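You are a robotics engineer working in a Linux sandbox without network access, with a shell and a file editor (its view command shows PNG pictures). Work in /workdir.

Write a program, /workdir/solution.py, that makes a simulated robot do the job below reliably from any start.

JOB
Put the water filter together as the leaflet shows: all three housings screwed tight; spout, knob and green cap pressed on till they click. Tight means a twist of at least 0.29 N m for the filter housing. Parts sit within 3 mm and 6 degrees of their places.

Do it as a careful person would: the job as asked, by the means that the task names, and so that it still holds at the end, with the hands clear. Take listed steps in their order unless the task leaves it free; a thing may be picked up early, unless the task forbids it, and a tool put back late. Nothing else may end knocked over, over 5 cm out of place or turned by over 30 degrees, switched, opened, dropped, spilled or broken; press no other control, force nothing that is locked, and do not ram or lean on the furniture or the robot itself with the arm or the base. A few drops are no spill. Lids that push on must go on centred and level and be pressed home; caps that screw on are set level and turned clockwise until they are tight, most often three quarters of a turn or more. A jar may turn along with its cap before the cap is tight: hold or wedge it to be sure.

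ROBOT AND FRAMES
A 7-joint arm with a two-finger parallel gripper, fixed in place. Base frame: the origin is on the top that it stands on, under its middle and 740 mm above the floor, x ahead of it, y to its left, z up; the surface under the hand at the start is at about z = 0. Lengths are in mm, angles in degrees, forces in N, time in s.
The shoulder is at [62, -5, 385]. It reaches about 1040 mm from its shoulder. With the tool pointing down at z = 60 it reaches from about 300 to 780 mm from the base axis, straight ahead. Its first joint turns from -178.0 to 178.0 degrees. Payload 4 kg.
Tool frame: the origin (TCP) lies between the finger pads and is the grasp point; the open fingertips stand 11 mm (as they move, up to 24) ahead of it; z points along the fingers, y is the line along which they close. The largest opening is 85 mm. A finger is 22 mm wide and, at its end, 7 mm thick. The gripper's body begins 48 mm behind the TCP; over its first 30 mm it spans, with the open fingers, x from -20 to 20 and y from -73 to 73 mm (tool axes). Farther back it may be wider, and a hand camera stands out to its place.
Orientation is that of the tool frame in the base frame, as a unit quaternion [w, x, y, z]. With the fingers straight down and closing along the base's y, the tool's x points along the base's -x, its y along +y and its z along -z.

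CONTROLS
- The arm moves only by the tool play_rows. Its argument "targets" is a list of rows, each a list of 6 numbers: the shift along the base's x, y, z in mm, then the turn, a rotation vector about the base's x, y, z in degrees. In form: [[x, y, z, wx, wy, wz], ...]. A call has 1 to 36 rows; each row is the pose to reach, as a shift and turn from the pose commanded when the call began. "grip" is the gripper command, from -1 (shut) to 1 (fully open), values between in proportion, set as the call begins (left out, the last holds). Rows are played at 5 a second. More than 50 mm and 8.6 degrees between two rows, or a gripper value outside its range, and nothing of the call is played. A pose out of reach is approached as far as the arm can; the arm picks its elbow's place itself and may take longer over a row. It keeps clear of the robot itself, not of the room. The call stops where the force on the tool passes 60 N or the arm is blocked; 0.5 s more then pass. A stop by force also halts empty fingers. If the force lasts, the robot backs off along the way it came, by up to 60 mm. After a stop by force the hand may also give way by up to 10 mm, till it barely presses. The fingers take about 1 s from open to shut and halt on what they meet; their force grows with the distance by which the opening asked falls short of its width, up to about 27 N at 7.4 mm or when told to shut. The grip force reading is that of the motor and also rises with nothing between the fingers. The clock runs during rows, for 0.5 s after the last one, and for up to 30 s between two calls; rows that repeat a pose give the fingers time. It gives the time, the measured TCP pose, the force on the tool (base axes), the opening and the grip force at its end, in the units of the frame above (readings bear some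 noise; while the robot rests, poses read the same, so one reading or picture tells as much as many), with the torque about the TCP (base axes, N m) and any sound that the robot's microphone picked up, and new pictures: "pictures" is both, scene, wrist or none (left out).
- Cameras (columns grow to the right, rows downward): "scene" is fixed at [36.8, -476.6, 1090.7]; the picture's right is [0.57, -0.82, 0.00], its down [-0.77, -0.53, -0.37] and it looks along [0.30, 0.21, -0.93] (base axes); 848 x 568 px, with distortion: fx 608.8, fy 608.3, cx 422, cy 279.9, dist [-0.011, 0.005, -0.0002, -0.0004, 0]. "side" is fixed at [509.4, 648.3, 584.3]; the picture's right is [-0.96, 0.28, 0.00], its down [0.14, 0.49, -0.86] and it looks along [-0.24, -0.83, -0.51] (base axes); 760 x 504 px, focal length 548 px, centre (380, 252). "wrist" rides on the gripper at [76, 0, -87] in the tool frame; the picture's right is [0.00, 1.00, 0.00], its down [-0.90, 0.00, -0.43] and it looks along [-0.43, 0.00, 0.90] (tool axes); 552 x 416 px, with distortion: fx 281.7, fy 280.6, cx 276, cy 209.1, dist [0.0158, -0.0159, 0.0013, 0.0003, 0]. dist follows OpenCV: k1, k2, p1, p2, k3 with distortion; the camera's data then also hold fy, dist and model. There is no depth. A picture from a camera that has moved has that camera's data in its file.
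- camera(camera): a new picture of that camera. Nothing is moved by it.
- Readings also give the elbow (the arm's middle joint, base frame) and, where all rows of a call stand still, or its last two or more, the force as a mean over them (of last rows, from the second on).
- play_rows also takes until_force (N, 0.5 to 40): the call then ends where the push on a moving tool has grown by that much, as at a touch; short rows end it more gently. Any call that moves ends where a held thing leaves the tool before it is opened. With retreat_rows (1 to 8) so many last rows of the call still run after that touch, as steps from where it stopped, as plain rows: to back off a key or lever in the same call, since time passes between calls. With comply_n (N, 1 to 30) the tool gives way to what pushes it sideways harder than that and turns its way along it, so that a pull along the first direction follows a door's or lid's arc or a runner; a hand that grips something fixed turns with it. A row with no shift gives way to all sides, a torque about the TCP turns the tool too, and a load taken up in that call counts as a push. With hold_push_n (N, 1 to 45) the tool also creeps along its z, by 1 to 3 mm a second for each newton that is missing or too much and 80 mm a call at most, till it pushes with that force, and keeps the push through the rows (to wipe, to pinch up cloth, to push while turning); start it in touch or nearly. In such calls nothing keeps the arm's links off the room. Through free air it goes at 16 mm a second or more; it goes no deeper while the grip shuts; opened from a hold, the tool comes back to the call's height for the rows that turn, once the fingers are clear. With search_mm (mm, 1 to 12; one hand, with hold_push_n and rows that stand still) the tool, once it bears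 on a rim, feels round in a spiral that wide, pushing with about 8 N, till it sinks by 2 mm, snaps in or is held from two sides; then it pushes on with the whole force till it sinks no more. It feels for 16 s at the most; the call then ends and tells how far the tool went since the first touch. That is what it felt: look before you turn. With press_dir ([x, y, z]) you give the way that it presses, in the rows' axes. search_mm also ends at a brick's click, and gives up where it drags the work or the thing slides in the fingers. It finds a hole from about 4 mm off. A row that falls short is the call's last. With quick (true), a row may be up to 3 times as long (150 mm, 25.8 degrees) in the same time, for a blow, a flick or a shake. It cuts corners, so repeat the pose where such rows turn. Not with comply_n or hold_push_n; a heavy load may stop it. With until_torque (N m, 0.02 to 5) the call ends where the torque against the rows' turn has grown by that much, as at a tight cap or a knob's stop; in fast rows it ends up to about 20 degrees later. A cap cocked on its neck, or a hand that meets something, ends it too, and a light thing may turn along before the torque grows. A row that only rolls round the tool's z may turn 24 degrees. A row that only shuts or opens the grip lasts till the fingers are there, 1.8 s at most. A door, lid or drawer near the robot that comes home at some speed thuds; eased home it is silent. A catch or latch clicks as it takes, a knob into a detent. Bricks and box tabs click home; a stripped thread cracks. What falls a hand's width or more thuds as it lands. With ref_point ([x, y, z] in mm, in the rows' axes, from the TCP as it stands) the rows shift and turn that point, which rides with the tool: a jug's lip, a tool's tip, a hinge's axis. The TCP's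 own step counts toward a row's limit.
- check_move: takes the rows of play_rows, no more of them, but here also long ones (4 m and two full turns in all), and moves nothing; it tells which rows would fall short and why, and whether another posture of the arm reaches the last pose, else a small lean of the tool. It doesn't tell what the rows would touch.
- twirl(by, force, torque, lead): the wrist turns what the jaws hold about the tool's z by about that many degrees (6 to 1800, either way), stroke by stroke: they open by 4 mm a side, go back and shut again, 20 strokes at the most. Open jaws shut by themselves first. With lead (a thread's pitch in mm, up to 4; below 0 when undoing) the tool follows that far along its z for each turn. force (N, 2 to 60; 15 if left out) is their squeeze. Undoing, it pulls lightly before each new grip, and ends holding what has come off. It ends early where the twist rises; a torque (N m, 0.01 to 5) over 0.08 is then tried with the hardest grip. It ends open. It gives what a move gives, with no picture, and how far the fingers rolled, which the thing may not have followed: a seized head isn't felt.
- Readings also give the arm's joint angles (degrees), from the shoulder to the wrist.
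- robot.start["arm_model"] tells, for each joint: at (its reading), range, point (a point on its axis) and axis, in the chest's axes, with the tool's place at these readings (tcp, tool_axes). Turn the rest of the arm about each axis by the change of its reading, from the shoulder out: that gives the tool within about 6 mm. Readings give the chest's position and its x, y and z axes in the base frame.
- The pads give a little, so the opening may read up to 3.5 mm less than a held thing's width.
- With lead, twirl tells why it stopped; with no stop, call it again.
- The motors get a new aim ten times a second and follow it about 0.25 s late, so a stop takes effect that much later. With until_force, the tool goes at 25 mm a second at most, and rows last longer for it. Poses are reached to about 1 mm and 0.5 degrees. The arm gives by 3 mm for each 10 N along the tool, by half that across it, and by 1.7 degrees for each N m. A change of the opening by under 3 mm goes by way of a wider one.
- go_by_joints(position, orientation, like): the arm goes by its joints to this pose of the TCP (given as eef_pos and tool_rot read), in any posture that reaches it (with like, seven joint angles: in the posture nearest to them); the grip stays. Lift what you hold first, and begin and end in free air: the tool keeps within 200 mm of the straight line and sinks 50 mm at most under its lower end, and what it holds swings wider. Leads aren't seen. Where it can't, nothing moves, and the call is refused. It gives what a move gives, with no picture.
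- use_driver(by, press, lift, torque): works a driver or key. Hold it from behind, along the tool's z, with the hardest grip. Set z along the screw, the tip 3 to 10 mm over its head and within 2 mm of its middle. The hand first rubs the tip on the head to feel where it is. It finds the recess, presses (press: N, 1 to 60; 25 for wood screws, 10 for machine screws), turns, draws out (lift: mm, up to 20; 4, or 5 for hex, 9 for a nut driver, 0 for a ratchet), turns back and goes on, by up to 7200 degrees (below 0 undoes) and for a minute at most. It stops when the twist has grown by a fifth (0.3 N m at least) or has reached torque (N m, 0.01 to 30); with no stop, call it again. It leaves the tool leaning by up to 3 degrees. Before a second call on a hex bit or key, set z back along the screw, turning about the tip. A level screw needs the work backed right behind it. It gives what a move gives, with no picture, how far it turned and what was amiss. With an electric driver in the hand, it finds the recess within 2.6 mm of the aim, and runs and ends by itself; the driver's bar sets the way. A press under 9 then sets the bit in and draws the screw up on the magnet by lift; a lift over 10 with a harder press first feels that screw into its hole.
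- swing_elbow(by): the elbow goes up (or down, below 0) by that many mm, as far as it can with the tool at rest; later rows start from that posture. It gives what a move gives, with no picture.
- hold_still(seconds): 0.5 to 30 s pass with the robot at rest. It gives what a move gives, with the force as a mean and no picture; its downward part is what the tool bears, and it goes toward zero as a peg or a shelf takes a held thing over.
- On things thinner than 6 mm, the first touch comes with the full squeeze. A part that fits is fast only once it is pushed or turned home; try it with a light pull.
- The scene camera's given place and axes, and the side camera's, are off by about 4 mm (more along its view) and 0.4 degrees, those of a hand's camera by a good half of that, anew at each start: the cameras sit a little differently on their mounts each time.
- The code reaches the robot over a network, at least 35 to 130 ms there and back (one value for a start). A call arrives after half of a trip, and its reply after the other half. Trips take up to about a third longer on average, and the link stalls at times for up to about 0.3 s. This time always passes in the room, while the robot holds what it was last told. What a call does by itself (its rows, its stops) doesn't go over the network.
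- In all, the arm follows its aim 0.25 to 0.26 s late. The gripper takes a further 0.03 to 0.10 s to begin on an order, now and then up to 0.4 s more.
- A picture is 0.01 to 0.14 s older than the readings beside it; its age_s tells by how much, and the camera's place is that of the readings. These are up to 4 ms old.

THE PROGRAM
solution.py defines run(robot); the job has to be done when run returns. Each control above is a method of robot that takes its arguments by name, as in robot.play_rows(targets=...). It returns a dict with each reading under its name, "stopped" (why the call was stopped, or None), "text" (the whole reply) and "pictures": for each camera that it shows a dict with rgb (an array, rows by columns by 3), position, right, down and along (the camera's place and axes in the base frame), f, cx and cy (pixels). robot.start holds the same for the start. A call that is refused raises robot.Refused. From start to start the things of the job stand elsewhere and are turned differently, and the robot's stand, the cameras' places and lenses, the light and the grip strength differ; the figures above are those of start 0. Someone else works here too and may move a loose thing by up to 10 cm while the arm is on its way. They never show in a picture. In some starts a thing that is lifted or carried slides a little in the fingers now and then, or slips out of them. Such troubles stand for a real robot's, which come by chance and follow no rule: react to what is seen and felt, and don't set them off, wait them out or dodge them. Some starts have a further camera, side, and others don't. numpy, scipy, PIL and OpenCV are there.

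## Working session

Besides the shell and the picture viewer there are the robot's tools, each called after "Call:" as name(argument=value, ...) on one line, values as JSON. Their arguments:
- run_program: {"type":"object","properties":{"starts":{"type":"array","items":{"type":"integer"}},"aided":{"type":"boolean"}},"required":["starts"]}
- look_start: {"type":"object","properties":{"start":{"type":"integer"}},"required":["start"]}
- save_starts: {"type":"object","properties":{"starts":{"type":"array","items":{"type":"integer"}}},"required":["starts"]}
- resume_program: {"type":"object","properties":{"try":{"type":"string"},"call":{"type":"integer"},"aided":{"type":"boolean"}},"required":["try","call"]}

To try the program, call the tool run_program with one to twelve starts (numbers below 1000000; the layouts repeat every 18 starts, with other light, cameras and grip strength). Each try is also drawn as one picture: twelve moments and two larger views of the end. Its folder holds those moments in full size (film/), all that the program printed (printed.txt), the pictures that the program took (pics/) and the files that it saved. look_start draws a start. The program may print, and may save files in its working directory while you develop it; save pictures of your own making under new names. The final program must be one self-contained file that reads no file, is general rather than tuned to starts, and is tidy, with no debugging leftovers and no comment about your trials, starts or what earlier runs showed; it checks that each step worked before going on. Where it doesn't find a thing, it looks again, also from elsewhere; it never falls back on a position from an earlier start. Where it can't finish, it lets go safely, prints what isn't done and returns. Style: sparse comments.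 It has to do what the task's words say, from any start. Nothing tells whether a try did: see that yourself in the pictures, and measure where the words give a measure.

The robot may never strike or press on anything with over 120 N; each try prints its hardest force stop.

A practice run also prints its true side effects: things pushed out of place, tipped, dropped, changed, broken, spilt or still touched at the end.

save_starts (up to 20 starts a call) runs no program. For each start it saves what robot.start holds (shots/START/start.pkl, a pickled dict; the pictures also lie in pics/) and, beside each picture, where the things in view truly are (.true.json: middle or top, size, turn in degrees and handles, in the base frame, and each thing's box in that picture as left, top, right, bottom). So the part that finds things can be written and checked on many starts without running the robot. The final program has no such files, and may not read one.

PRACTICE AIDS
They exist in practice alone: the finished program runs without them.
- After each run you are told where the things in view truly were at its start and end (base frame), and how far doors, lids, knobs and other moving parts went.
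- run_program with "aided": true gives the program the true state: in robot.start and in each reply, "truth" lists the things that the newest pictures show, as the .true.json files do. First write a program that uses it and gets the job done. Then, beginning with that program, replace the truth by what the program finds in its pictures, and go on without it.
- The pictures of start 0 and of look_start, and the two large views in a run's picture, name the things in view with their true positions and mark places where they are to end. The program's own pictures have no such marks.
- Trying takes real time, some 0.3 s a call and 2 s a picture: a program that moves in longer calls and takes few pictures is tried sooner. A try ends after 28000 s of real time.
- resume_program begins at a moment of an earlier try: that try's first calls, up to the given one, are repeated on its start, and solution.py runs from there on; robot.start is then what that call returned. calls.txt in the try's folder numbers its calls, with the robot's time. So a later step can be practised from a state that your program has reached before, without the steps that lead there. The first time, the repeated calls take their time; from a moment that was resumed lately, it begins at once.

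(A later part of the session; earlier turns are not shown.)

```bash
cd /workdir && cat src/40_room.py src/50_view.py src/60_parts.py
```

```text
# ---------------------------------------------------------------- the counter

def furniture(F):
    """What stands around the work, in the frame of the ring rack: x toward the back wall."""
    return {
        'counter': Solid(F, (-2000, -2000, -100), (2000, 2000, 0)),
        'back wall': Solid(F, (478, -2000, 0), (600, 2000, 2000)),
        'side wall': Solid(F, (-2000, -1200, 0), (2000, -1025, 2000)),
        'towel': Solid(F, (-800, -1200, 50), (-190, -935, 450)),
        'shelf': Solid(F, (225, -2000, 700), (600, 2000, 2000)),
        'leaflet': Solid(F @ shift(273) @ turn(Y, 27.5), (0, -548, 0), (6, -116, 306)),
        'easel': Solid(F, (380, -548, 0), (480, -116, 200)),
        'easel foot': Solid(F, (280, -548, 0), (480, -116, 6)),
        'first jar': post(F @ shift(171, -907), 24, 0, 91),
        'front jars': Solid(F, (219, -945, 0), (415, -885, 91)),
        'back jars': Solid(F, (146, -1030, 0), (415, -945, 91)),
        'green tray': Solid(F, (258, 92, 0), (480, 375, 30)),
        'yellow cloth': Solid(F, (270, 120, 0), (480, 345, 80)),
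        'white tray': Solid(F, (-25, 135, 0), (250, 362, 55)),
    }


# ---------------------------------------------------------------- pictures

def camera_pose(picture):
    T = shift(*picture['position'])
    T[:3, :3] = Rotation.from_matrix(np.transpose([picture['right'], picture['down'], picture['along']])).as_matrix()
    return T


class View:
    """A picture with its camera, and what of the hand is in the way."""

    def __init__(self, picture, hand=()):
        self.rgb = cv2.GaussianBlur(picture['rgb'] * np.float32([1, 1, 1.06]), (0, 0), 0.6)
        self.level = np.percentile(self.rgb[::4, ::4].mean(2), 70)
        self.T = camera_pose(picture)
        self.hand = list(hand)
        self.focal = np.array([picture['f'], picture.get('fy', picture['f'])])
        self.centre = np.array([picture['cx'], picture['cy']]) - 0.5
        self.dist = np.array(picture.get('dist', np.zeros(5)), float)

    @property
    def eye(self):
        return self.T[:3, 3]

    def project(self, points, T=None):
        T = self.T if T is None else T
        p = (np.asarray(points, float) - T[:3, 3]) @ T[:3, :3]
        depth = np.maximum(p[..., 2], 1)
        x, y = np.clip(p[..., 0] / depth, -30, 30), np.clip(p[..., 1] / depth, -30, 30)
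        k1, k2, p1, p2, k3 = self.dist
        r2 = np.minimum(x * x + y * y, 2)
        gain = 1 + r2 * (k1 + r2 * (k2 + r2 * k3))
        bent = np.stack([x * gain + 2 * p1 * x * y + p2 * (r2 + 2 * x * x),
                         y * gain + 2 * p2 * x * y + p1 * (r2 + 2 * y * y)], -1)
        return bent * self.focal + self.centre

    def sees(self, points, solids=()):
        pixels = self.project(points)
        seen = ((pixels > 4) & (pixels < np.array(self.rgb.shape[1::-1]) - 5)).all(-1)
        if seen.any():
            middle = points[seen].mean(0)
            spread = np.linalg.norm(points[seen] - middle, axis=1).max()
            ray, spacing = np.linspace(middle, self.eye, 30), np.linalg.norm(middle - self.eye) / 58
            for solid in [*self.hand, *solids]:
                if (solid.distance(ray) < np.linspace(spread, 0, 30) + spacing).any():
                    seen[seen] = ~solid.hides(points[seen], self.eye)
        return seen

    def sample(self, pixels):
        flat = np.reshape(pixels, (-1, 2)).astype(np.float32)
        grid = np.resize(flat, (len(flat) // 512 + 1, 512, 2))
        values = cv2.remap(self.rgb, grid[..., 0], grid[..., 1], cv2.INTER_LINEAR, borderMode=cv2.BORDER_REPLICATE)
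        return values.reshape(-1, 3)[:len(flat)].reshape(*pixels.shape[:-1], 3)

    def tints(self, rgb):
        """Logarithms of red over green, of blue over green and of the brightness within this picture."""
        r, g, b = np.moveaxis(np.log((rgb + 6) / self.level), -1, 0)
        return r - g, b - g, (r + g + b) / 3


def ramp(x, low, high):
    return np.clip((x - low) / (high - low), 0, 1)


# Mixes of red, green and blue that are higher on a piece than around it; ANY is for whatever change.
PALE, BLUE, RED, GREEN, ORANGE = (-0.8, 0, 1), (-1, 0, 1), (1, -2, 1), (-1, 2, -1), (1.3, -1, -1)
DARK = (-0.33, -0.33, -0.33)
ANY = ((0.5, 1.2), (0.5, 0), (0.5, -1.2))


def contrast(step, channel):
    step = step @ np.float32(channel)
    return np.linalg.norm(step, axis=-1) if channel is ANY else step


class Hull:
    """A convex piece, told from what is behind it by a channel."""

    def __init__(self, cloud, channel):
        self.cloud, self.channel = cloud, channel

    def outline(self, view, T):
        """Points of the silhouette in the thing's frame, and their outward normals in the picture."""
        pixels = view.project(apply(T, self.cloud))
        order = cv2.convexHull(pixels.astype(np.float32), returnPoints=False)[:, 0]
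        order = np.append(order, order[0])
        along = np.append(0, np.cumsum(np.linalg.norm(np.diff(pixels[order], axis=0), axis=1) + 1e-9))
        marks = np.linspace(0, along[-1], int(np.clip(along[-1] / 3, 24, 160)), endpoint=False)
        points = np.stack([np.interp(marks, along, self.cloud[order, k]) for k in range(3)], 1)
        tangent = unit(np.diff(pixels[order], axis=0))[np.searchsorted(along, marks, 'right') - 1]
        return points, tangent[:, ::-1] * [1, -1]


class Disc:
    """A round face or hole, seen only from the side that it faces."""

    def __init__(self, middle, radius, channel, facing=1):
        self.middle, self.channel, self.facing = np.array(middle, float), channel, facing
        self.cloud = self.middle + circle(radius)

    def outline(self, view, T):
        if unit(apply(inv(T), view.eye) - self.middle)[2] * self.facing < 0.35:
            return np.zeros((0, 3)), np.zeros((0, 2))
        return Hull.outline(self, view, T)


class Tube:
    """A round tube along a line of points."""

    def __init__(self, line, radius, channel):
        self.cloud, self.radius, self.channel = line, radius, channel

    def outline(self, view, T):
        across = np.cross(unit(np.gradient(self.cloud, axis=0)), unit(apply(inv(T), view.eye) - self.cloud))
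        side_on = np.linalg.norm(across, axis=1) > 0.35
        line, across = self.cloud[side_on], self.radius * unit(across[side_on])
        points = np.vstack([line + across, line - across])
        return points, unit(view.project(apply(T, points)) - view.project(apply(T, np.vstack([line, line]))))


class Shape:
    """What a thing looks like. Its cores may hide its own pieces; no piece is thinner than twice its depth."""

    def __init__(self, pieces, cores=(), depth=4.0, colour=None):
        self.pieces, self.cores, self.depth, self.colour = pieces, cores, depth, colour

    def outlines(self, view, T, solids):
        solids = [*solids, *(core.at(T) for core in self.cores)]
        for k, piece in enumerate(self.pieces):
            points, normals = piece.outline(view, T)
            seen = view.sees(apply(T, points), solids)
            yield k, points[seen], normals[seen], len(seen)


def likeness(views, shape, T, offsets, solids):
    """How well the thing would match the views at T, shifted by each of the small offsets."""
    match, seen = np.zeros((len(shape.pieces), len(offsets))), np.full(len(shape.pieces), 1e-6)
    for view in views:
        for k, points, normals, count in shape.outlines(view, T, solids):
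            if len(points):
                share, every = len(points) / count, count // 32 + 1
                points, normals = apply(T, points[::every]), normals[::every]
                pixels = view.project(points + offsets[:, None])
                across = normals * shape.depth * view.focal[0] / np.linalg.norm(points - view.eye, axis=1)[:, None]
                inside, outside = view.sample(pixels - across), view.sample(pixels + across)
                step = contrast(inside - outside, shape.pieces[k].channel) / ((inside + outside).mean(-1) / 2 + 15)
                coloured = shape.colour(*view.tints(inside)) if shape.colour and k == 0 else 1
                match[k] += share * (ramp(step, 0.03, 0.25) * coloured).mean(1)
                seen[k] += share
    weights = np.minimum(seen, 1) * np.where(np.arange(len(seen)), 0.5, 1)
    return np.exp(weights @ np.log(match / seen[:, None] + 0.02) / weights.sum()) * seen[0] / (seen[0] + 0.25)


def find_edges(view, pixels, normals, channel, reach):
    """Where the channel falls most steeply along each normal: the offset in pixels, and the fall."""
    s = np.arange(-reach - 1.5, reach + 1.6, 0.5)
    profile = view.sample(pixels[:, None] + s[:, None] * normals[:, None])
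    fall = contrast(profile[:, :-4] - profile[:, 4:], channel) / (profile.mean((1, 2))[:, None] + 15)
    s = s[3:-3]
    peaks = fall[:, 1:-1] * ((fall[:, 1:-1] >= fall[:, :-2]) & (fall[:, 1:-1] >= fall[:, 2:]))
    rows, k = np.arange(len(fall)), (np.sqrt(np.maximum(peaks, 0)) * (1 - 0.4 * (s / reach) ** 2)).argmax(1)
    a, b, c = fall[rows, k], fall[rows, k + 1], fall[rows, k + 2]
    return s[k] + 0.25 * np.clip((c - a) / np.maximum(2 * b - a - c, 1e-6), -1, 1), peaks[rows, k]


def moved(p):
    return shift(*p[:3]) @ turn(p[3:6])


class Fit:
    """Moves a thing until its outlines lie on edges in the views.

    It may shift and turn in the frame axes by about leeway; with six more figures the camera's mount may too.
    Blur makes a piece look a little thicker or thinner, which is allowed for.
    score is the share of the visible outline that lies on an edge, seen how many whole outlines are visible.
    """

    def __init__(self, views, shape, T, leeway, solids=(), axes=None, reaches=(7, 4, 2.5, 2)):
        leeway = np.array([*leeway, *np.zeros(12)][:12] + [0.2] * len(shape.pieces))
        free = np.flatnonzero(leeway)
        axes = T if axes is None else axes
        local, p = inv(axes) @ T, np.zeros(len(leeway))

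        def misses(p):
            pose, mount = axes @ moved(p) @ local, moved(p[6:])
            return np.concatenate([((view.project(apply(pose, points), view.T @ mount) - pixels) * normals).sum(1)
                                   + p[12 + k] for view, k, points, pixels, normals, _ in found])

        self.T, self.mount, self.score, self.seen = T, HERE, 0.0, 0.0
        for reach in reaches:
            found, self.seen = [], 0.0
            for view in views:
                outlines = list(shape.outlines(view, self.T, solids))
                self.seen += sum(len(entry[1]) for entry in outlines) / (sum(entry[3] for entry in outlines) + 1e-6)
                for k, points, normals, _ in outlines:
                    if len(points):
                        pixels = view.project(apply(self.T, points), view.T @ self.mount) + p[12 + k] * normals
                        offset, fall = find_edges(view, pixels, normals, shape.pieces[k].channel, reach)
                        found.append((view, k, points, pixels + offset[:, None] * normals, normals, fall))
            if not found:
                self.score = 0.0
                return
            sure = ramp(np.concatenate([entry[-1] for entry in found]), 0.02, 0.09)
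            for _ in range(3):
                miss = misses(p)
                weight = sure / (1 + (miss / (0.25 * reach)) ** 2) / reach
                J = np.stack([misses(p + 0.1 * np.eye(len(p))[k]) - miss for k in free], 1) * 10
                p[free] -= np.linalg.solve(J.T * weight @ J + np.diag(leeway[free] ** -2.0),
                                           J.T * weight @ miss + p[free] / leeway[free] ** 2)
            self.T, self.mount = axes @ moved(p) @ local, moved(p[6:])
            self.score = float(np.mean(sure * ramp(np.abs(misses(p)), 1.3, 0.6)))
            self.p = p


# ---------------------------------------------------------------- the parts

def drum(radius, low, high, rounding=1.0):
    edge = rounding * np.array([(0, 1), (0.3, 0.3), (1, 0)])
    return np.vstack([circle(radius - inset, z, 36) for inset, depth in edge for z in (low + depth, high - depth)])


def rounded_box(length, width, radius, levels):
    """Points round a box with round corners; levels are pairs of a height and an inset."""
    rims = [apply(turn(Z, 7.5), circle(radius - inset, z, 24)) for z, inset in levels]
    return np.vstack([rim + np.sign(rim) * [length / 2 - radius, width / 2 - radius, 0] for rim in rims])


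def grey(u, v):
    return ramp(np.hypot(u, v), 0.3, 0.18)


def blue(u, v, w):
    return ramp(v - u, 0.25, 0.45)


class Kind(Shape):
    """A kind of part, in a frame at its foot.

    drums: radius, foot and top of the cylinders that it fills; mark: a point that shows its colour when it stands;
    falls: the leans at which it can rest after a fall; grips: a height on its axis and how far the fingertips pass it.
    """

    def __init__(self, name, pieces, colour, drums, mark, falls, grips, depth=4.0):
        super().__init__(pieces, [post(HERE, r - 2, low + 1.5, high - 4) for r, low, high in drums], depth, colour)
        self.name, self.mark, self.falls, self.grips = name, np.array(mark, float), falls, grips
        self.blocks = [post(HERE, *size) for size in drums]
        self.radius, self.height = max(size[0] for size in drums), max(size[2] for size in drums)
        self.width, self.doubt, self.leans = 2 * self.radius, 0.15, (0,)
        self.points = np.vstack([circle(r, z, 12) for r, low, high in drums
                                 for z in np.linspace(low, high, int((high - low) / 20) + 2)])


def cartridge(name, channel, colour):
    return Kind(f'{name} cartridge',
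                [Hull(drum(18, 0, 90.2, 0.5), channel), Disc((0, 0, 90.2), 6.6, DARK), Disc((0, 0, 0), 6.6, DARK, -1)],
                colour, [(17.5, 0, 92)], (12, 0, 92), (0, 90), [(70, 10), (58, 8), (80, 8)])


CAP = Kind('vent cap', [Hull(drum(8.4, 0, 14.8), GREEN)], lambda u, v, w: ramp(-u - v, 0.3, 0.55),
           [(9, 0, 14.5)], (0, 0, 8), (0, 90), [(9, 5), (9.5, 3), (9.5, 1), (5, 3)], 3.5)
KNOB = Kind('knob', [Hull(drum(13, 0.5, 18), ANY), Disc((0, 0, 18), 12.3, ANY), Disc((0, 0, 0), 12.6, ANY, -1)],
            lambda u, v, w: grey(u, v), [(13, 0, 20)], (0, 0, 11), (0, 90), [(11, 7), (12, 4), (14, 2), (7, 4)])
RING = Kind('ring', [Tube(circle(27, 2), 2, RED)], lambda u, v, w: ramp(u + v, 0.12, 0.3),
            [(29, 0, 4)], (27, 0, 2), (0,), [(2, 4), (2, 1.5)], 2.0)
RING.cores = []
SEDIMENT = cartridge('sediment', ANY, lambda u, v, w: grey(u, v) * ramp(w, -0.6, -0.3))
CARBON = cartridge('carbon', DARK, lambda u, v, w: grey(u / 1.5, v / 1.5) * ramp(w, -0.4, -0.7))
MINERAL = cartridge('mineral', ORANGE, lambda u, v, w: ramp(u - v, 0.7, 0.95))
CARTRIDGES = (SEDIMENT, CARBON, MINERAL)
STOPPER = Kind('stopper', [Hull(drum(12.5, 6, 16.1, 1.5), BLUE), Hull(drum(5.7, 0, 6.5), BLUE)], blue,
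               [(13, 6.5, 16.5), (5.7, 0, 8)], (0, 0, 11.5), (0, 41, 90, 180), [(11.5, 3.5), (12.5, 2), (13, 0.5)])
STOPPER.leans = (0, 41)
HOUSING = Kind('housing', [Hull(drum(28.4, 98, 116.2, 1.4), BLUE), Hull(drum(28.6, 0, 21.5), BLUE)], blue,
               [(29, 0, 119)], (0, 0, 112), (0, 90, 180), [(110, 11), (88, 11), (12, 11)], 2.5)
HOUSING.cores = [post(HERE, 27, 99.5, 114.5)]

SPOUT_LINE = np.array([(0, 0, z) for z in np.arange(34, 105, 2.5)]
                      + [(30 - 30 * np.cos(a), 0, 105 + 30 * np.sin(a)) for a in np.linspace(0, np.pi, 36)]
                      + [(60, 0, z) for z in np.arange(102.5, 90, -2.5)])
SPOUT = Kind('spout', [Tube(SPOUT_LINE, 5.1, ANY), Hull(drum(10.5, 0, 30), ANY)], None,
             [(10.5, 0, 30), (5.5, 30, 112)], (0, 0, 15), (90, -90), [(102, 10), (58, 4)], 3.0)
SPOUT.blocks += [Solid(HERE, (0, -5.5, 105), (65, 5.5, 141)), post(shift(60), 6, 88, 110)]
SPOUT.cores += [Solid(shift(*point), (-3, -3, -3), (3, 3, 3)) for point in SPOUT_LINE[32::3]]
SPOUT.points = np.vstack([SPOUT.points, SPOUT_LINE[28::5]])
SPOUT.height, SPOUT.width = 141, 10.5
SEDIMENT.doubt = KNOB.doubt = SPOUT.doubt = 0.35

NECKS = [(-108, 14), (-22, 14), (64, 14)]
DECK = 40.0
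BASE = Shape([Hull(rounded_box(310, 130, 7.5, [(0, 5), (2.2, 2.2), (7.5, 0), (32.5, 0), (35.4, 0.6), (37.8, 2.2),
                                               (39.4, 4.6), (40, 7.4)]), PALE)]
             + [Disc((*neck, 52), 20.4, DARK) for neck in NECKS], depth=5.0)
BASE_BLOCKS = [Solid(HERE, (-155, -65, 0), (155, 65, DECK)), Solid(HERE, (-114, 60, 10), (-102, 85, 30)),
               post(shift(126, 30), 5, DECK, 58), post(shift(122, -36), 3, DECK, 50), post(shift(-65, -44), 5, DECK, 49),
               *(post(shift(*neck), *size) for neck in NECKS for size in ((24.5, DECK, 52), (5.5, DECK, 58)))]

TRAY = Shape([Hull(rounded_box(311.5, 251.5, 18, [(0, 12), (10, 0), (12, 1)]), PALE)], depth=5.0)
TRAY_FLOOR = Solid(HERE, (-150, -120, 0), (150, 120, 4))
TRAY_RIMS = [Solid(turn(Z, yaw), (x - 8, -y, 0), (x, y, 13))
             for yaw, x, y in ((0, 156, 126), (180, 156, 126), (90, 126, 156), (270, 126, 156))]
RAILS = [Solid(HERE, (x - 2.5, -113, 0), (x + 2.5, 113, 12)) for x in (-116.5, -92.5)]
RACK = shift(-104.5)
```

```bash
cd /workdir && cat src/70_scene.py src/80_look.py
```

```text
# ---------------------------------------------------------------- finding things

class Part:
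    """A part: lost while it is not where it was thought to be, upset once it may lie in any way."""

    def __init__(self, kind, T, lost=False):
        self.kind, self.T, self.seat = kind, T, None
        self.lost, self.upset = lost, False

    @property
    def middle(self):
        return apply(self.T, Z * self.kind.height / 2)

    @property
    def leans(self):
        return self.kind.falls if self.upset else self.kind.leans

    def solids(self):
        return [block.at(self.T) for block in self.kind.blocks]


def grid(xs, ys, step, z=0.0):
    x, y = np.meshgrid(np.arange(*xs, step), np.arange(*ys, step))
    return np.stack([x, y, np.full(x.shape, float(z))], -1)


def row_of_three(view, plane, channel, radius, others, spacing, solids=()):
    """The middle of the best row of three circles that stand out from the other radii, its y along the row."""
    step = np.linalg.norm(plane[0, 1] - plane[0, 0])
    rgb = view.sample(view.project(plane))
    image = contrast(rgb, channel) / (rgb.mean(-1) + 15)
    distance = np.linalg.norm(grid((-40, 40.1), (-40, 40.1), step), axis=-1)
    bands = [np.float32(np.abs(distance - r) < 2) for r in (radius, *others)]
    means = [cv2.filter2D(image, -1, band / band.sum()) for band in bands]
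    response = (means[0] - np.max(means[1:], 0)) * view.sees(plane, solids)
    near = cv2.dilate(response, np.ones((3, 3)))
    rows, columns = np.nonzero((response == cv2.dilate(response, np.ones((15, 15)))) & (response > 0.03))
    if not len(rows):
        return 0.0, HERE
    ways = np.round(circle(spacing / step, 0, 360)[:180]).astype(int)
    score = np.min([near[np.clip(rows[:, None] + s * ways[:, 1], 0, len(near) - 1),
                         np.clip(columns[:, None] + s * ways[:, 0], 0, near.shape[1] - 1)] for s in (-1, 0, 1)], 0)
    k = score.max(1).argmax()
    way = ways[score[k] >= score[k].max() - 0.01]
    way = (way * np.sign(way @ way[0])[:, None]).mean(0)
    along = way[0] * (plane[0, 1] - plane[0, 0]) + way[1] * (plane[1, 0] - plane[0, 0])
    return score[k].max(), shift(*plane[rows[k], columns[k], :2]) @ turn(Z, heading(along) - 90)


def grounded(kind, T, point):
    """A part turned like T, with that point of it over the origin and its lowest one at height 0."""
    return shift(*-apply(T, point)[:2], -apply(T, kind.points)[:, 2].min()) @ T


def resting(kind, lean):
    """The poses in which a part can rest at that lean, and the point over the origin that shows its colour."""
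    mark = kind.mark if lean == 0 else kind.pieces[0].cloud.mean(0)
    yaws = [0] if lean % 180 == 0 else np.arange(0, 180 if kind in (CAP, *CARTRIDGES) else 360, min(15, 600 / kind.height))
    poses = [grounded(kind, turn(Z, yaw) @ turn(X, lean), mark) for yaw in yaws]
    if kind is RING:
        poses = [shift(z=height) @ poses[0] for height in (4, 0, 8)]
    return poses, apply(poses[0], mark)


def flipped(kind, T):
    return T @ shift(z=kind.pieces[0].cloud[:, 2].max()) @ turn(X, 180)


def hollowness(T, views):
    """How much darker the middle of a small part's foot looks than its rim."""
    middle, rim = apply(T, circle(1.5, 0, 4)), apply(T, circle(7.2, 0, 16))
    return max((1 - view.sample(view.project(middle)).mean() / np.median(view.sample(view.project(rim)).mean(1))
                for view in views if unit(view.eye - T[:3, 3]) @ T[:3, 2] < -0.3 and view.sees(middle).all()), default=0.42)


def sweep(views, shape, poses, spots, solids, count, size=30):
    """The best few places among the poses, shifted to each of the spots."""
    cells = {}
    for spot in spots:
        cells.setdefault((spot[0] // size, spot[1] // size, spot[2]), []).append(spot)
    found = []
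    for cell in map(np.array, cells.values()):
        middle = cell.mean(0)
        for T in poses:
            near = [view for view in views if view.sees(apply(shift(*middle) @ T, shape.pieces[0].cloud[::7])).any()]
            scores = likeness(near, shape, shift(*middle) @ T, cell - middle, solids)
            found.append((scores.max(), shift(*cell[scores.argmax()]) @ T))
    return sorted(found, key=lambda entry: -entry[0])[:count]


class Scene:
    """What is known of the counter."""

    def __init__(self, room):
        self.room, self.trays, self.parts = room, [], []
        self.base = self.stand = None

    def floors(self):
        return [TRAY_FLOOR.at(T) for T in self.trays] + [furniture(self.room)['counter']]

    def fixtures(self):
        solids = [solid for name, solid in furniture(self.room).items() if name != 'counter']
        solids += [rim.at(T) for T in self.trays for rim in TRAY_RIMS]
        solids += [rail.at(T) for T in self.trays[:1] for rail in RAILS]
        return solids + ([] if self.base is None else [block.at(self.base) for block in BASE_BLOCKS])

    def others(self, but):
        return [part for part in self.parts if part is not but and not part.lost]

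    def neighbours(self, part):
        """The loose parts close to this one, the nearest first."""
        loose = sorted(self.others(part), key=lambda other: np.linalg.norm(other.middle - part.middle))
        return [other for other in loose if not other.seat and np.linalg.norm(other.middle - part.middle) < 160]

    def solids(self, but=None):
        return self.fixtures() + [solid for part in self.others(but) for solid in part.solids()]

    def screens(self, but=None):
        """What may hide a part."""
        return ROBOT_BODY + self.fixtures() + [solid for part in self.others(but) if part.kind is not RING
                                               for solid in part.solids()]

    def move_base(self, T):
        for part in self.parts:
            if part.seat:
                part.T = T @ inv(self.base) @ part.T
        self.base = T

    def on_floor(self, spots):
        spots = spots * [1, 1, 0]
        for floor in self.floors()[:-1] + ([] if self.base is None else [BASE_BLOCKS[0].at(self.base)]):
            spots[floor.distance(spots + Z) < 0, 2] = 2 * floor.half[2]
        return spots

    def counter(self, step):
        return self.on_floor(apply(self.room, grid((-330, 470), (-1010, 360), step).reshape(-1, 3)))

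    def around(self, point, reach, step):
        spots = grid((-reach, reach + 0.1), (-reach, reach + 0.1), step).reshape(-1, 3)
        return self.on_floor(point + spots[np.linalg.norm(spots, axis=1) <= reach])

    def free_spot(self, part, foot):
        """A roomy place near the part, at an easy distance from the robot's foot."""
        spots = self.on_floor(apply(self.room, grid((-120, 230), (-850, 100), 15).reshape(-1, 3)))
        cost = 0.1 * np.linalg.norm(spots - part.middle, axis=1)
        cost += 0.5 * np.maximum(np.abs(np.linalg.norm((spots - foot)[:, :2], axis=1) - 450) - 70, 0)
        for height, room, weight in ((10, 85, 2), (220, 240, 0.5)):
            least = np.min([solid.distance(spots + height * Z) for solid in self.solids(part) + ROBOT_BODY], 0)
            cost += weight * np.maximum(room - least, 0)
        return spots[cost.argmin()]

    def spout_stand(self):
        """Where the spout is kept, on a peg in the second tray."""
        flip = 180 * (self.trays[1][:3, 0] @ self.room[:3, 0] < 0)
        return self.trays[1] @ turn(Z, flip) @ shift(-20.3, 46.8, 3) @ turn(Z, -90) @ turn(Y, 1.5)

    def has_room(self, part, T):
        points = apply(T, np.vstack([part.kind.points, Z * part.kind.height / 2]))
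        return all(solid.distance(points).min() > -4 for solid in self.solids(part)) and all(
            np.linalg.norm(other.middle - points[-1]) > 10 for other in self.others(part))

    def shows(self, part, views):
        """Tells whether the views leave it likely that the part is where it was."""
        fit = Fit(views, part.kind, part.T, (2, 2, 0), self.screens(part), shift(*part.middle))
        return fit.seen < 0.55 or fit.score > 0.3

    def place_room(self, views):
        fit = Fit(views, TRAY, self.room @ inv(RACK), (10, 10, 0, 0, 0, 4), ROBOT_BODY, reaches=(12, 8, 4, 2))
        if fit.score > 0.5:
            self.room, self.trays[:1] = fit.T @ RACK, [fit.T]
        return fit.score > 0.5

    def judge(self, part, views, T, leeway, reaches=(4, 2.5, 2)):
        """Fits the part from T. The worth of the fit tells how much that is like it."""
        kind, screens = part.kind, self.screens(part)
        fit = Fit(views, kind, T, leeway, screens, shift(*apply(T, Z * kind.height / 2)), reaches)
        fit.worth = fit.score * likeness(views, kind, fit.T, np.zeros((1, 3)), screens)[0]
        return fit

    def candidates(self, part, views, spots):
        """Fits of the likeliest places for a part, the best first."""
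        kind, screens, found = part.kind, self.screens(part), []
        for lean in part.leans:
            poses, mark = resting(kind, lean)
            marks = spots + mark
            good = np.ones(len(spots), bool)
            if kind.colour:
                seen = np.array([view.sees(marks) for view in views])
                shown = np.array([kind.colour(*view.tints(view.sample(view.project(marks)))) > 0.5 for view in views])
                good = (seen & shown).any(0)
                seen = np.array([view.sees(marks[good], screens) for view in views])
                good[good] = (seen & shown[:, good]).sum(0) > (0 if kind is RING else 0.55) * seen.sum(0)
            for solid in self.solids(part) + ROBOT_BODY:
                near = good & (solid.distance(marks) < kind.radius + kind.height)
                if len(poses) == 1:
                    good[near] = solid.distance(spots[near, None] + apply(poses[0], kind.points)).min(1) > -4
                good[near] &= solid.distance(marks[near]) > -4 * (kind is RING)
            found += sweep(views, kind, poses, spots[good], screens, 8)
        fits = [self.judge(part, views, T, (3, 3, 0) if abs(T[2, 2]) > 0.99 and kind is not RING else ANY_WAY)
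                for _, T in sorted(found, key=lambda entry: -entry[0])[:12]]
        return sorted((fit for fit in fits if self.has_room(part, fit.T)), key=lambda fit: -fit.worth)


ANY_WAY = (3, 3, 2, 5, 5, 10)


def find_box(views, shape, spots, yaws, screens, flips=(0, 180)):
    """The best fit of a tray or the base with its middle at one of the spots."""
    places = sweep(views, Shape(shape.pieces[:1], depth=5), [turn(Z, yaw) for yaw in yaws], spots, screens, 3, 100)
    return max((Fit(views, shape, T @ turn(Z, flip), (6, 6, 0, 0, 0, 3), screens) for _, T in places for flip in flips),
               key=lambda fit: fit.score)


# ---------------------------------------------------------------- looking

CAMERA = shift(75.6, 0, -87.2) @ turn(Y, -25.48) @ turn(Z, 90)
SIGHT = unit(np.array([-0.26, 0, 0.966]))
WANTED = 3 * [HOUSING] + [MINERAL, CARBON] + 3 * [STOPPER] + [CAP, SEDIMENT, KNOB]


class Looker(Mover):
    """Takes the pictures from which the scene is known."""

    def __init__(self, robot):
        super().__init__(robot)
        self.scene = None
        self.mount = HERE
        self.offsets = []
        self.held, self.hold = None, HERE

    def picture(self):
        picture = self.robot.camera(camera='wrist')['pictures']['wrist']
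        self.pose = camera_pose(picture) @ inv(CAMERA)
        self.offsets.append(self.reply['eef_pos'] - self.pose[:3, 3])
        self.bias = np.median(self.offsets, 0)
        if self.held:
            self.held.T = self.pose @ self.hold
        view = View(picture, hand_solids(self.pose, self.gap))
        view.T = view.T @ self.mount
        return view

    def spheres(self):
        load = apply(self.hold, self.held.kind.points) if self.held else np.zeros((0, 3))
        return np.vstack([hand_spheres(self.gap), np.c_[load, np.full((len(load), 2), 3)]])

    def obstacles(self):
        return self.scene.solids(self.held) + self.scene.floors()

    def go(self, goal, posture):
        self.travel(goal, posture, self.spheres(), self.obstacles())

    def look(self, point, distance, along=-Z, yaw=None):
        """A picture of the point from about that far, as nearly along that way as the arm can take it."""
        turns = np.array([turn(Z, a) @ turn(X, side) @ pointing(0, tilt) for a in range(-180, 180, 15)
                          for tilt in (-30, -15, 0, 15, 30, 45) for side in (0, 20, -20, 35, -35)])
        cost = np.degrees(np.arccos(np.clip(turns[:, :3, :3] @ SIGHT @ unit(along), -1, 1)))
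        if yaw is not None:
            cost += np.abs(wrap(heading(-turns[:, :3, 0]) - yaw)) / 3
        solids, spheres = self.obstacles(), self.spheres()
        screens = [solid for solid in self.scene.screens(self.held) if solid.distance(point) > 12]
        for farther in (1, 1.3, 1.7):
            poses = shift(*point) @ turns @ shift(*-(CAMERA[:3, 3] + SIGHT * distance * farther))
            postures, spare = self.arm.solve(poses)
            good = spare > 0
            good[good] = np.minimum(room_to_spare(spheres, poses[good], solids + ROBOT_BODY),
                                    self.arm.room(postures[good], solids)) > 15
            order = (cost + 0.1 * np.abs(postures - self.joints).max(1)).argsort()
            for k in order[good[order]][:60]:
                eye = apply(poses[k], CAMERA[:3, 3])
                if not any(solid.hides(point + circle(12, 0, 6), eye).any() for solid in screens):
                    with contextlib.suppress(NoWay):
                        self.go(poses[k], postures[k])
                        return [self.picture()]
        return []

    def look_round(self, point, distance, slant, turns=(0, -110), first=None):
        """Pictures of the point from several sides."""
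        first = heading(self.aim[:3, 3] - point) if first is None else first
        ways = [apply(turn(Z, first + yaw), (-slant, 0, -1)) for yaw in turns]
        return [view for way in ways for view in self.look(point, distance, way, heading(way))]

    def find_room(self):
        """Finds the rack of rings, which tells where the trays, the walls and the leaflet are."""
        views = [View(picture) for name, picture in self.robot.start['pictures'].items() if name != 'wrist']
        plane, foot = grid((-500, 900), (-900, 900), 2, 14), self.arm.foot * [1, 1, 0]
        for azimuth in (heading(self.aim[:3, 3] - foot), 20, 55, -20, 85):
            T = shift(*foot) @ turn(Z, azimuth) @ shift(300, 0, 330) @ pointing(90)
            self.swing(T, self.arm.solve(T)[0][0])
            views += [self.picture(), View(self.robot.camera(camera='scene')['pictures']['scene'])]
            score, room = max((row_of_three(view, plane, RED, 27, (19, 35), 81, ROBOT_BODY) for view in views),
                              key=lambda row: row[0])
            if score > 0.15:
                self.scene = Scene(room if apply(inv(room), foot)[0] < 0 else room @ turn(Z, 180))
                return
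            views = []
        raise Hopeless('the rings were not found')

    def overview(self, x=110, distance=450):
        room = self.scene.room
        ys = sorted((50, -150, -340, -560, -780), key=lambda y: y * (apply(inv(room), self.aim[:3, 3])[1] < -365 or -1))
        yaws = heading(room[:3, 1]) + np.array([0, 180])
        return [view for y in ys for view in self.look(apply(room, (x, y, 0)), distance, yaw=min(
            yaws, key=lambda yaw: abs(wrap(yaw - heading(-self.aim[:3, 0])))))]

    def find_furnishings(self, views):
        scene = self.scene
        if not scene.place_room(views):
            return False
        base, tray = (find_box(views, shape, apply(scene.room, grid(xs, ys, 6).reshape(-1, 3)),
                               heading(scene.room[:3, 0]) + np.arange(-yaw, yaw + 1, 4), scene.screens())
                      for shape, xs, ys, yaw in ((BASE, (-20, 220), (-440, -240), 90), (TRAY, (20, 190), (-780, -580), 20)))
        if base.score < 0.5 or tray.score < 0.4:
            return False
        scene.base, scene.trays[1:] = base.T, [tray.T]
        return True

    def calibrate(self, views):
        """Measures the base from several sides, and with it how the camera sits on the hand."""
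        scene, first = self.scene, heading(-self.aim[:3, 0])
        for x, yaw in ((70, 0), (0, 180), (-70, 90), (0, -90)):
            views += self.look(apply(scene.base, (x, 0, DECK)), 270, yaw=first + yaw)
        fit = Fit(views, BASE, scene.base, (8, 8, 0, 0, 0, 4, 2, 2, 2.5, 0.3, 0.3, 0.3), ROBOT_BODY)
        if fit.score < 0.6:
            raise Hopeless('the base could not be measured')
        scene.base, self.mount = fit.T, self.mount @ fit.mount
        for view in views:
            view.T = view.T @ fit.mount
        scene.place_room(views)
        scene.trays[1] = Fit(views, TRAY, scene.trays[1], (5, 5, 0, 0, 0, 2), scene.screens()).T

    def survey(self):
        self.find_room()
        views = self.overview()
        if not self.find_furnishings(views):
            views += self.overview(30, 400)
            if not self.find_furnishings(views):
                raise Hopeless('the base and the trays were not found')
        self.calibrate(views)
        scene = self.scene
        scene.stand = scene.spout_stand()
        scene.parts = [Part(RING, scene.room @ shift(0, y, 12)) for y in (-81, 0, 81)] + [Part(SPOUT, scene.stand)]
        scene.parts += [Part(kind, scene.trays[kind in (HOUSING, CAP, KNOB)], lost=True) for kind in WANTED]
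        for x in (0, 230, None):
            self.gather(views)
            if x is None or not any(part.lost for part in scene.parts):
                return
            views = views + self.overview(x, 380)

    def gather(self, views):
        """Gives the lost parts the places at which the views show them."""
        scene, fits = self.scene, {}
        for part in [part for part in scene.parts if part.lost]:
            if part.kind not in fits:
                fits[part.kind] = scene.candidates(part, views, scene.counter(3.5))
            for fit in fits[part.kind]:
                if part.lost and fit.worth > part.kind.doubt and scene.has_room(part, fit.T):
                    part.T, part.lost = fit.T, False

    def measure_base(self, x=0.0):
        """Measures the base anew, and looks for it if it has been moved."""
        scene = self.scene
        point = apply(scene.base, (x, 0, DECK))
        views = self.look_round(point, 290, 0.35, (0, 180), heading(scene.base[:3, 1]))
        fit = Fit(views, BASE, scene.base, (5, 5, 0, 0, 0, 3), scene.screens(), reaches=(10, 6, 3, 2))
        self.debug('base', None, fit, views)
        if fit.score < 0.55:
            wide = views + self.look_round(point, 450, 0.2)
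            spots = scene.base[:3, 3] + grid((-120, 121), (-120, 121), 6).reshape(-1, 3)
            fit = find_box(wide, BASE, spots, heading(scene.base[:3, 0]) + np.arange(-44, 45, 4), ROBOT_BODY, (0,))
            if fit.score < 0.4:
                raise Trouble('the base was not found')
            scene.move_base(fit.T)
            views = self.look_round(apply(scene.base, (x, 0, DECK)), 290, 0.35, (0, 180), heading(scene.base[:3, 1]))
            fit = Fit(views, BASE, scene.base, (5, 5, 0, 0, 0, 3), scene.screens())
        scene.move_base(fit.T)
        return views

    def inspect(self, part, perches=()):
        """Looks closely at a part to learn how it lies, on a floor or at one of the perches. Tells whether it is there."""
        kind, scene = part.kind, self.scene
        first = heading(part.T[:3, 0]) + 55 if kind is SPOUT else None
        part.lost = False
        views = self.look_round(part.middle, 175 + 0.5 * kind.height, 0.8 if part.upset else 0.7,
                                (0, -90, 180, 90) if part.upset else (0, -110), first)
        fits = [scene.judge(part, views, T, ANY_WAY, (10, 6, 3, 2)) for T in perches or [part.T]]
        if views and kind is not SPOUT:
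            for fit in fits:
                fit.worth -= 0.15
            fits += scene.candidates(part, views, scene.around(part.middle, 12 + max(kind.height / 2, kind.mark[0]), 2))
        fit = max(fits, key=lambda fit: fit.worth)
        self.debug('inspect', part, fit, views)
        part.lost = fit.worth < kind.doubt
        if not part.lost:
            part.T = self.right_way_up(part, fit.T, views) if part.upset else fit.T
        return not part.lost

    def right_way_up(self, part, T, views):
        """Tells the ends of a part apart by its hole."""
        kind = part.kind
        if kind in (CAP, KNOB):
            self.say(f'hole {hollowness(T, views):.2f} {hollowness(flipped(kind, T), views):.2f}')
            if hollowness(flipped(kind, T), views) > hollowness(T, views):
                return flipped(kind, T)
        return T

    def find_again(self, part):
        """Looks for a lost part near where it was, then all over the counter."""
        scene, kind = self.scene, part.kind
        last, refuted = part.T, []
        place = part.middle * [1, 1, 0]
        views = self.look_round(place, 340, 0.3, (0, 120))
        for other in scene.others(part):
            self.doubt(other, views)
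        for reach in (130, 300, None, None):
            spots = scene.around(place, reach, 3) if reach else scene.counter(3.5)
            for fit in scene.candidates(part, views, spots)[:4] if views else []:
                part.T = fit.T
                self.debug('again', part, fit, views)
                if fit.worth > 0.6 * kind.doubt and all(np.linalg.norm(part.middle - p) > 15 for p in refuted):
                    refuted.append(part.middle)
                    if self.inspect(part):
                        return
            part.upset = part.upset or reach != 300
            views += self.look_round(place, 480, 0.4, (0, 120, 240)) if reach == 130 else self.overview(0 if reach else 200, 420)
        part.T = last
        raise Hopeless(f'the {kind.name} was not found')

    def doubt(self, part, views):
        """Takes a part for lost if the views do not show it, nor, for a fitted one, a closer look."""
        scene = self.scene
        if scene.shows(part, views) or part.seat and scene.shows(part, self.look_round(part.middle, 230, 0.5)):
            return
        self.say(f'DOUBT {part.kind.name}')
        part.lost, part.upset, part.seat = True, part.upset or bool(part.seat), None
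```

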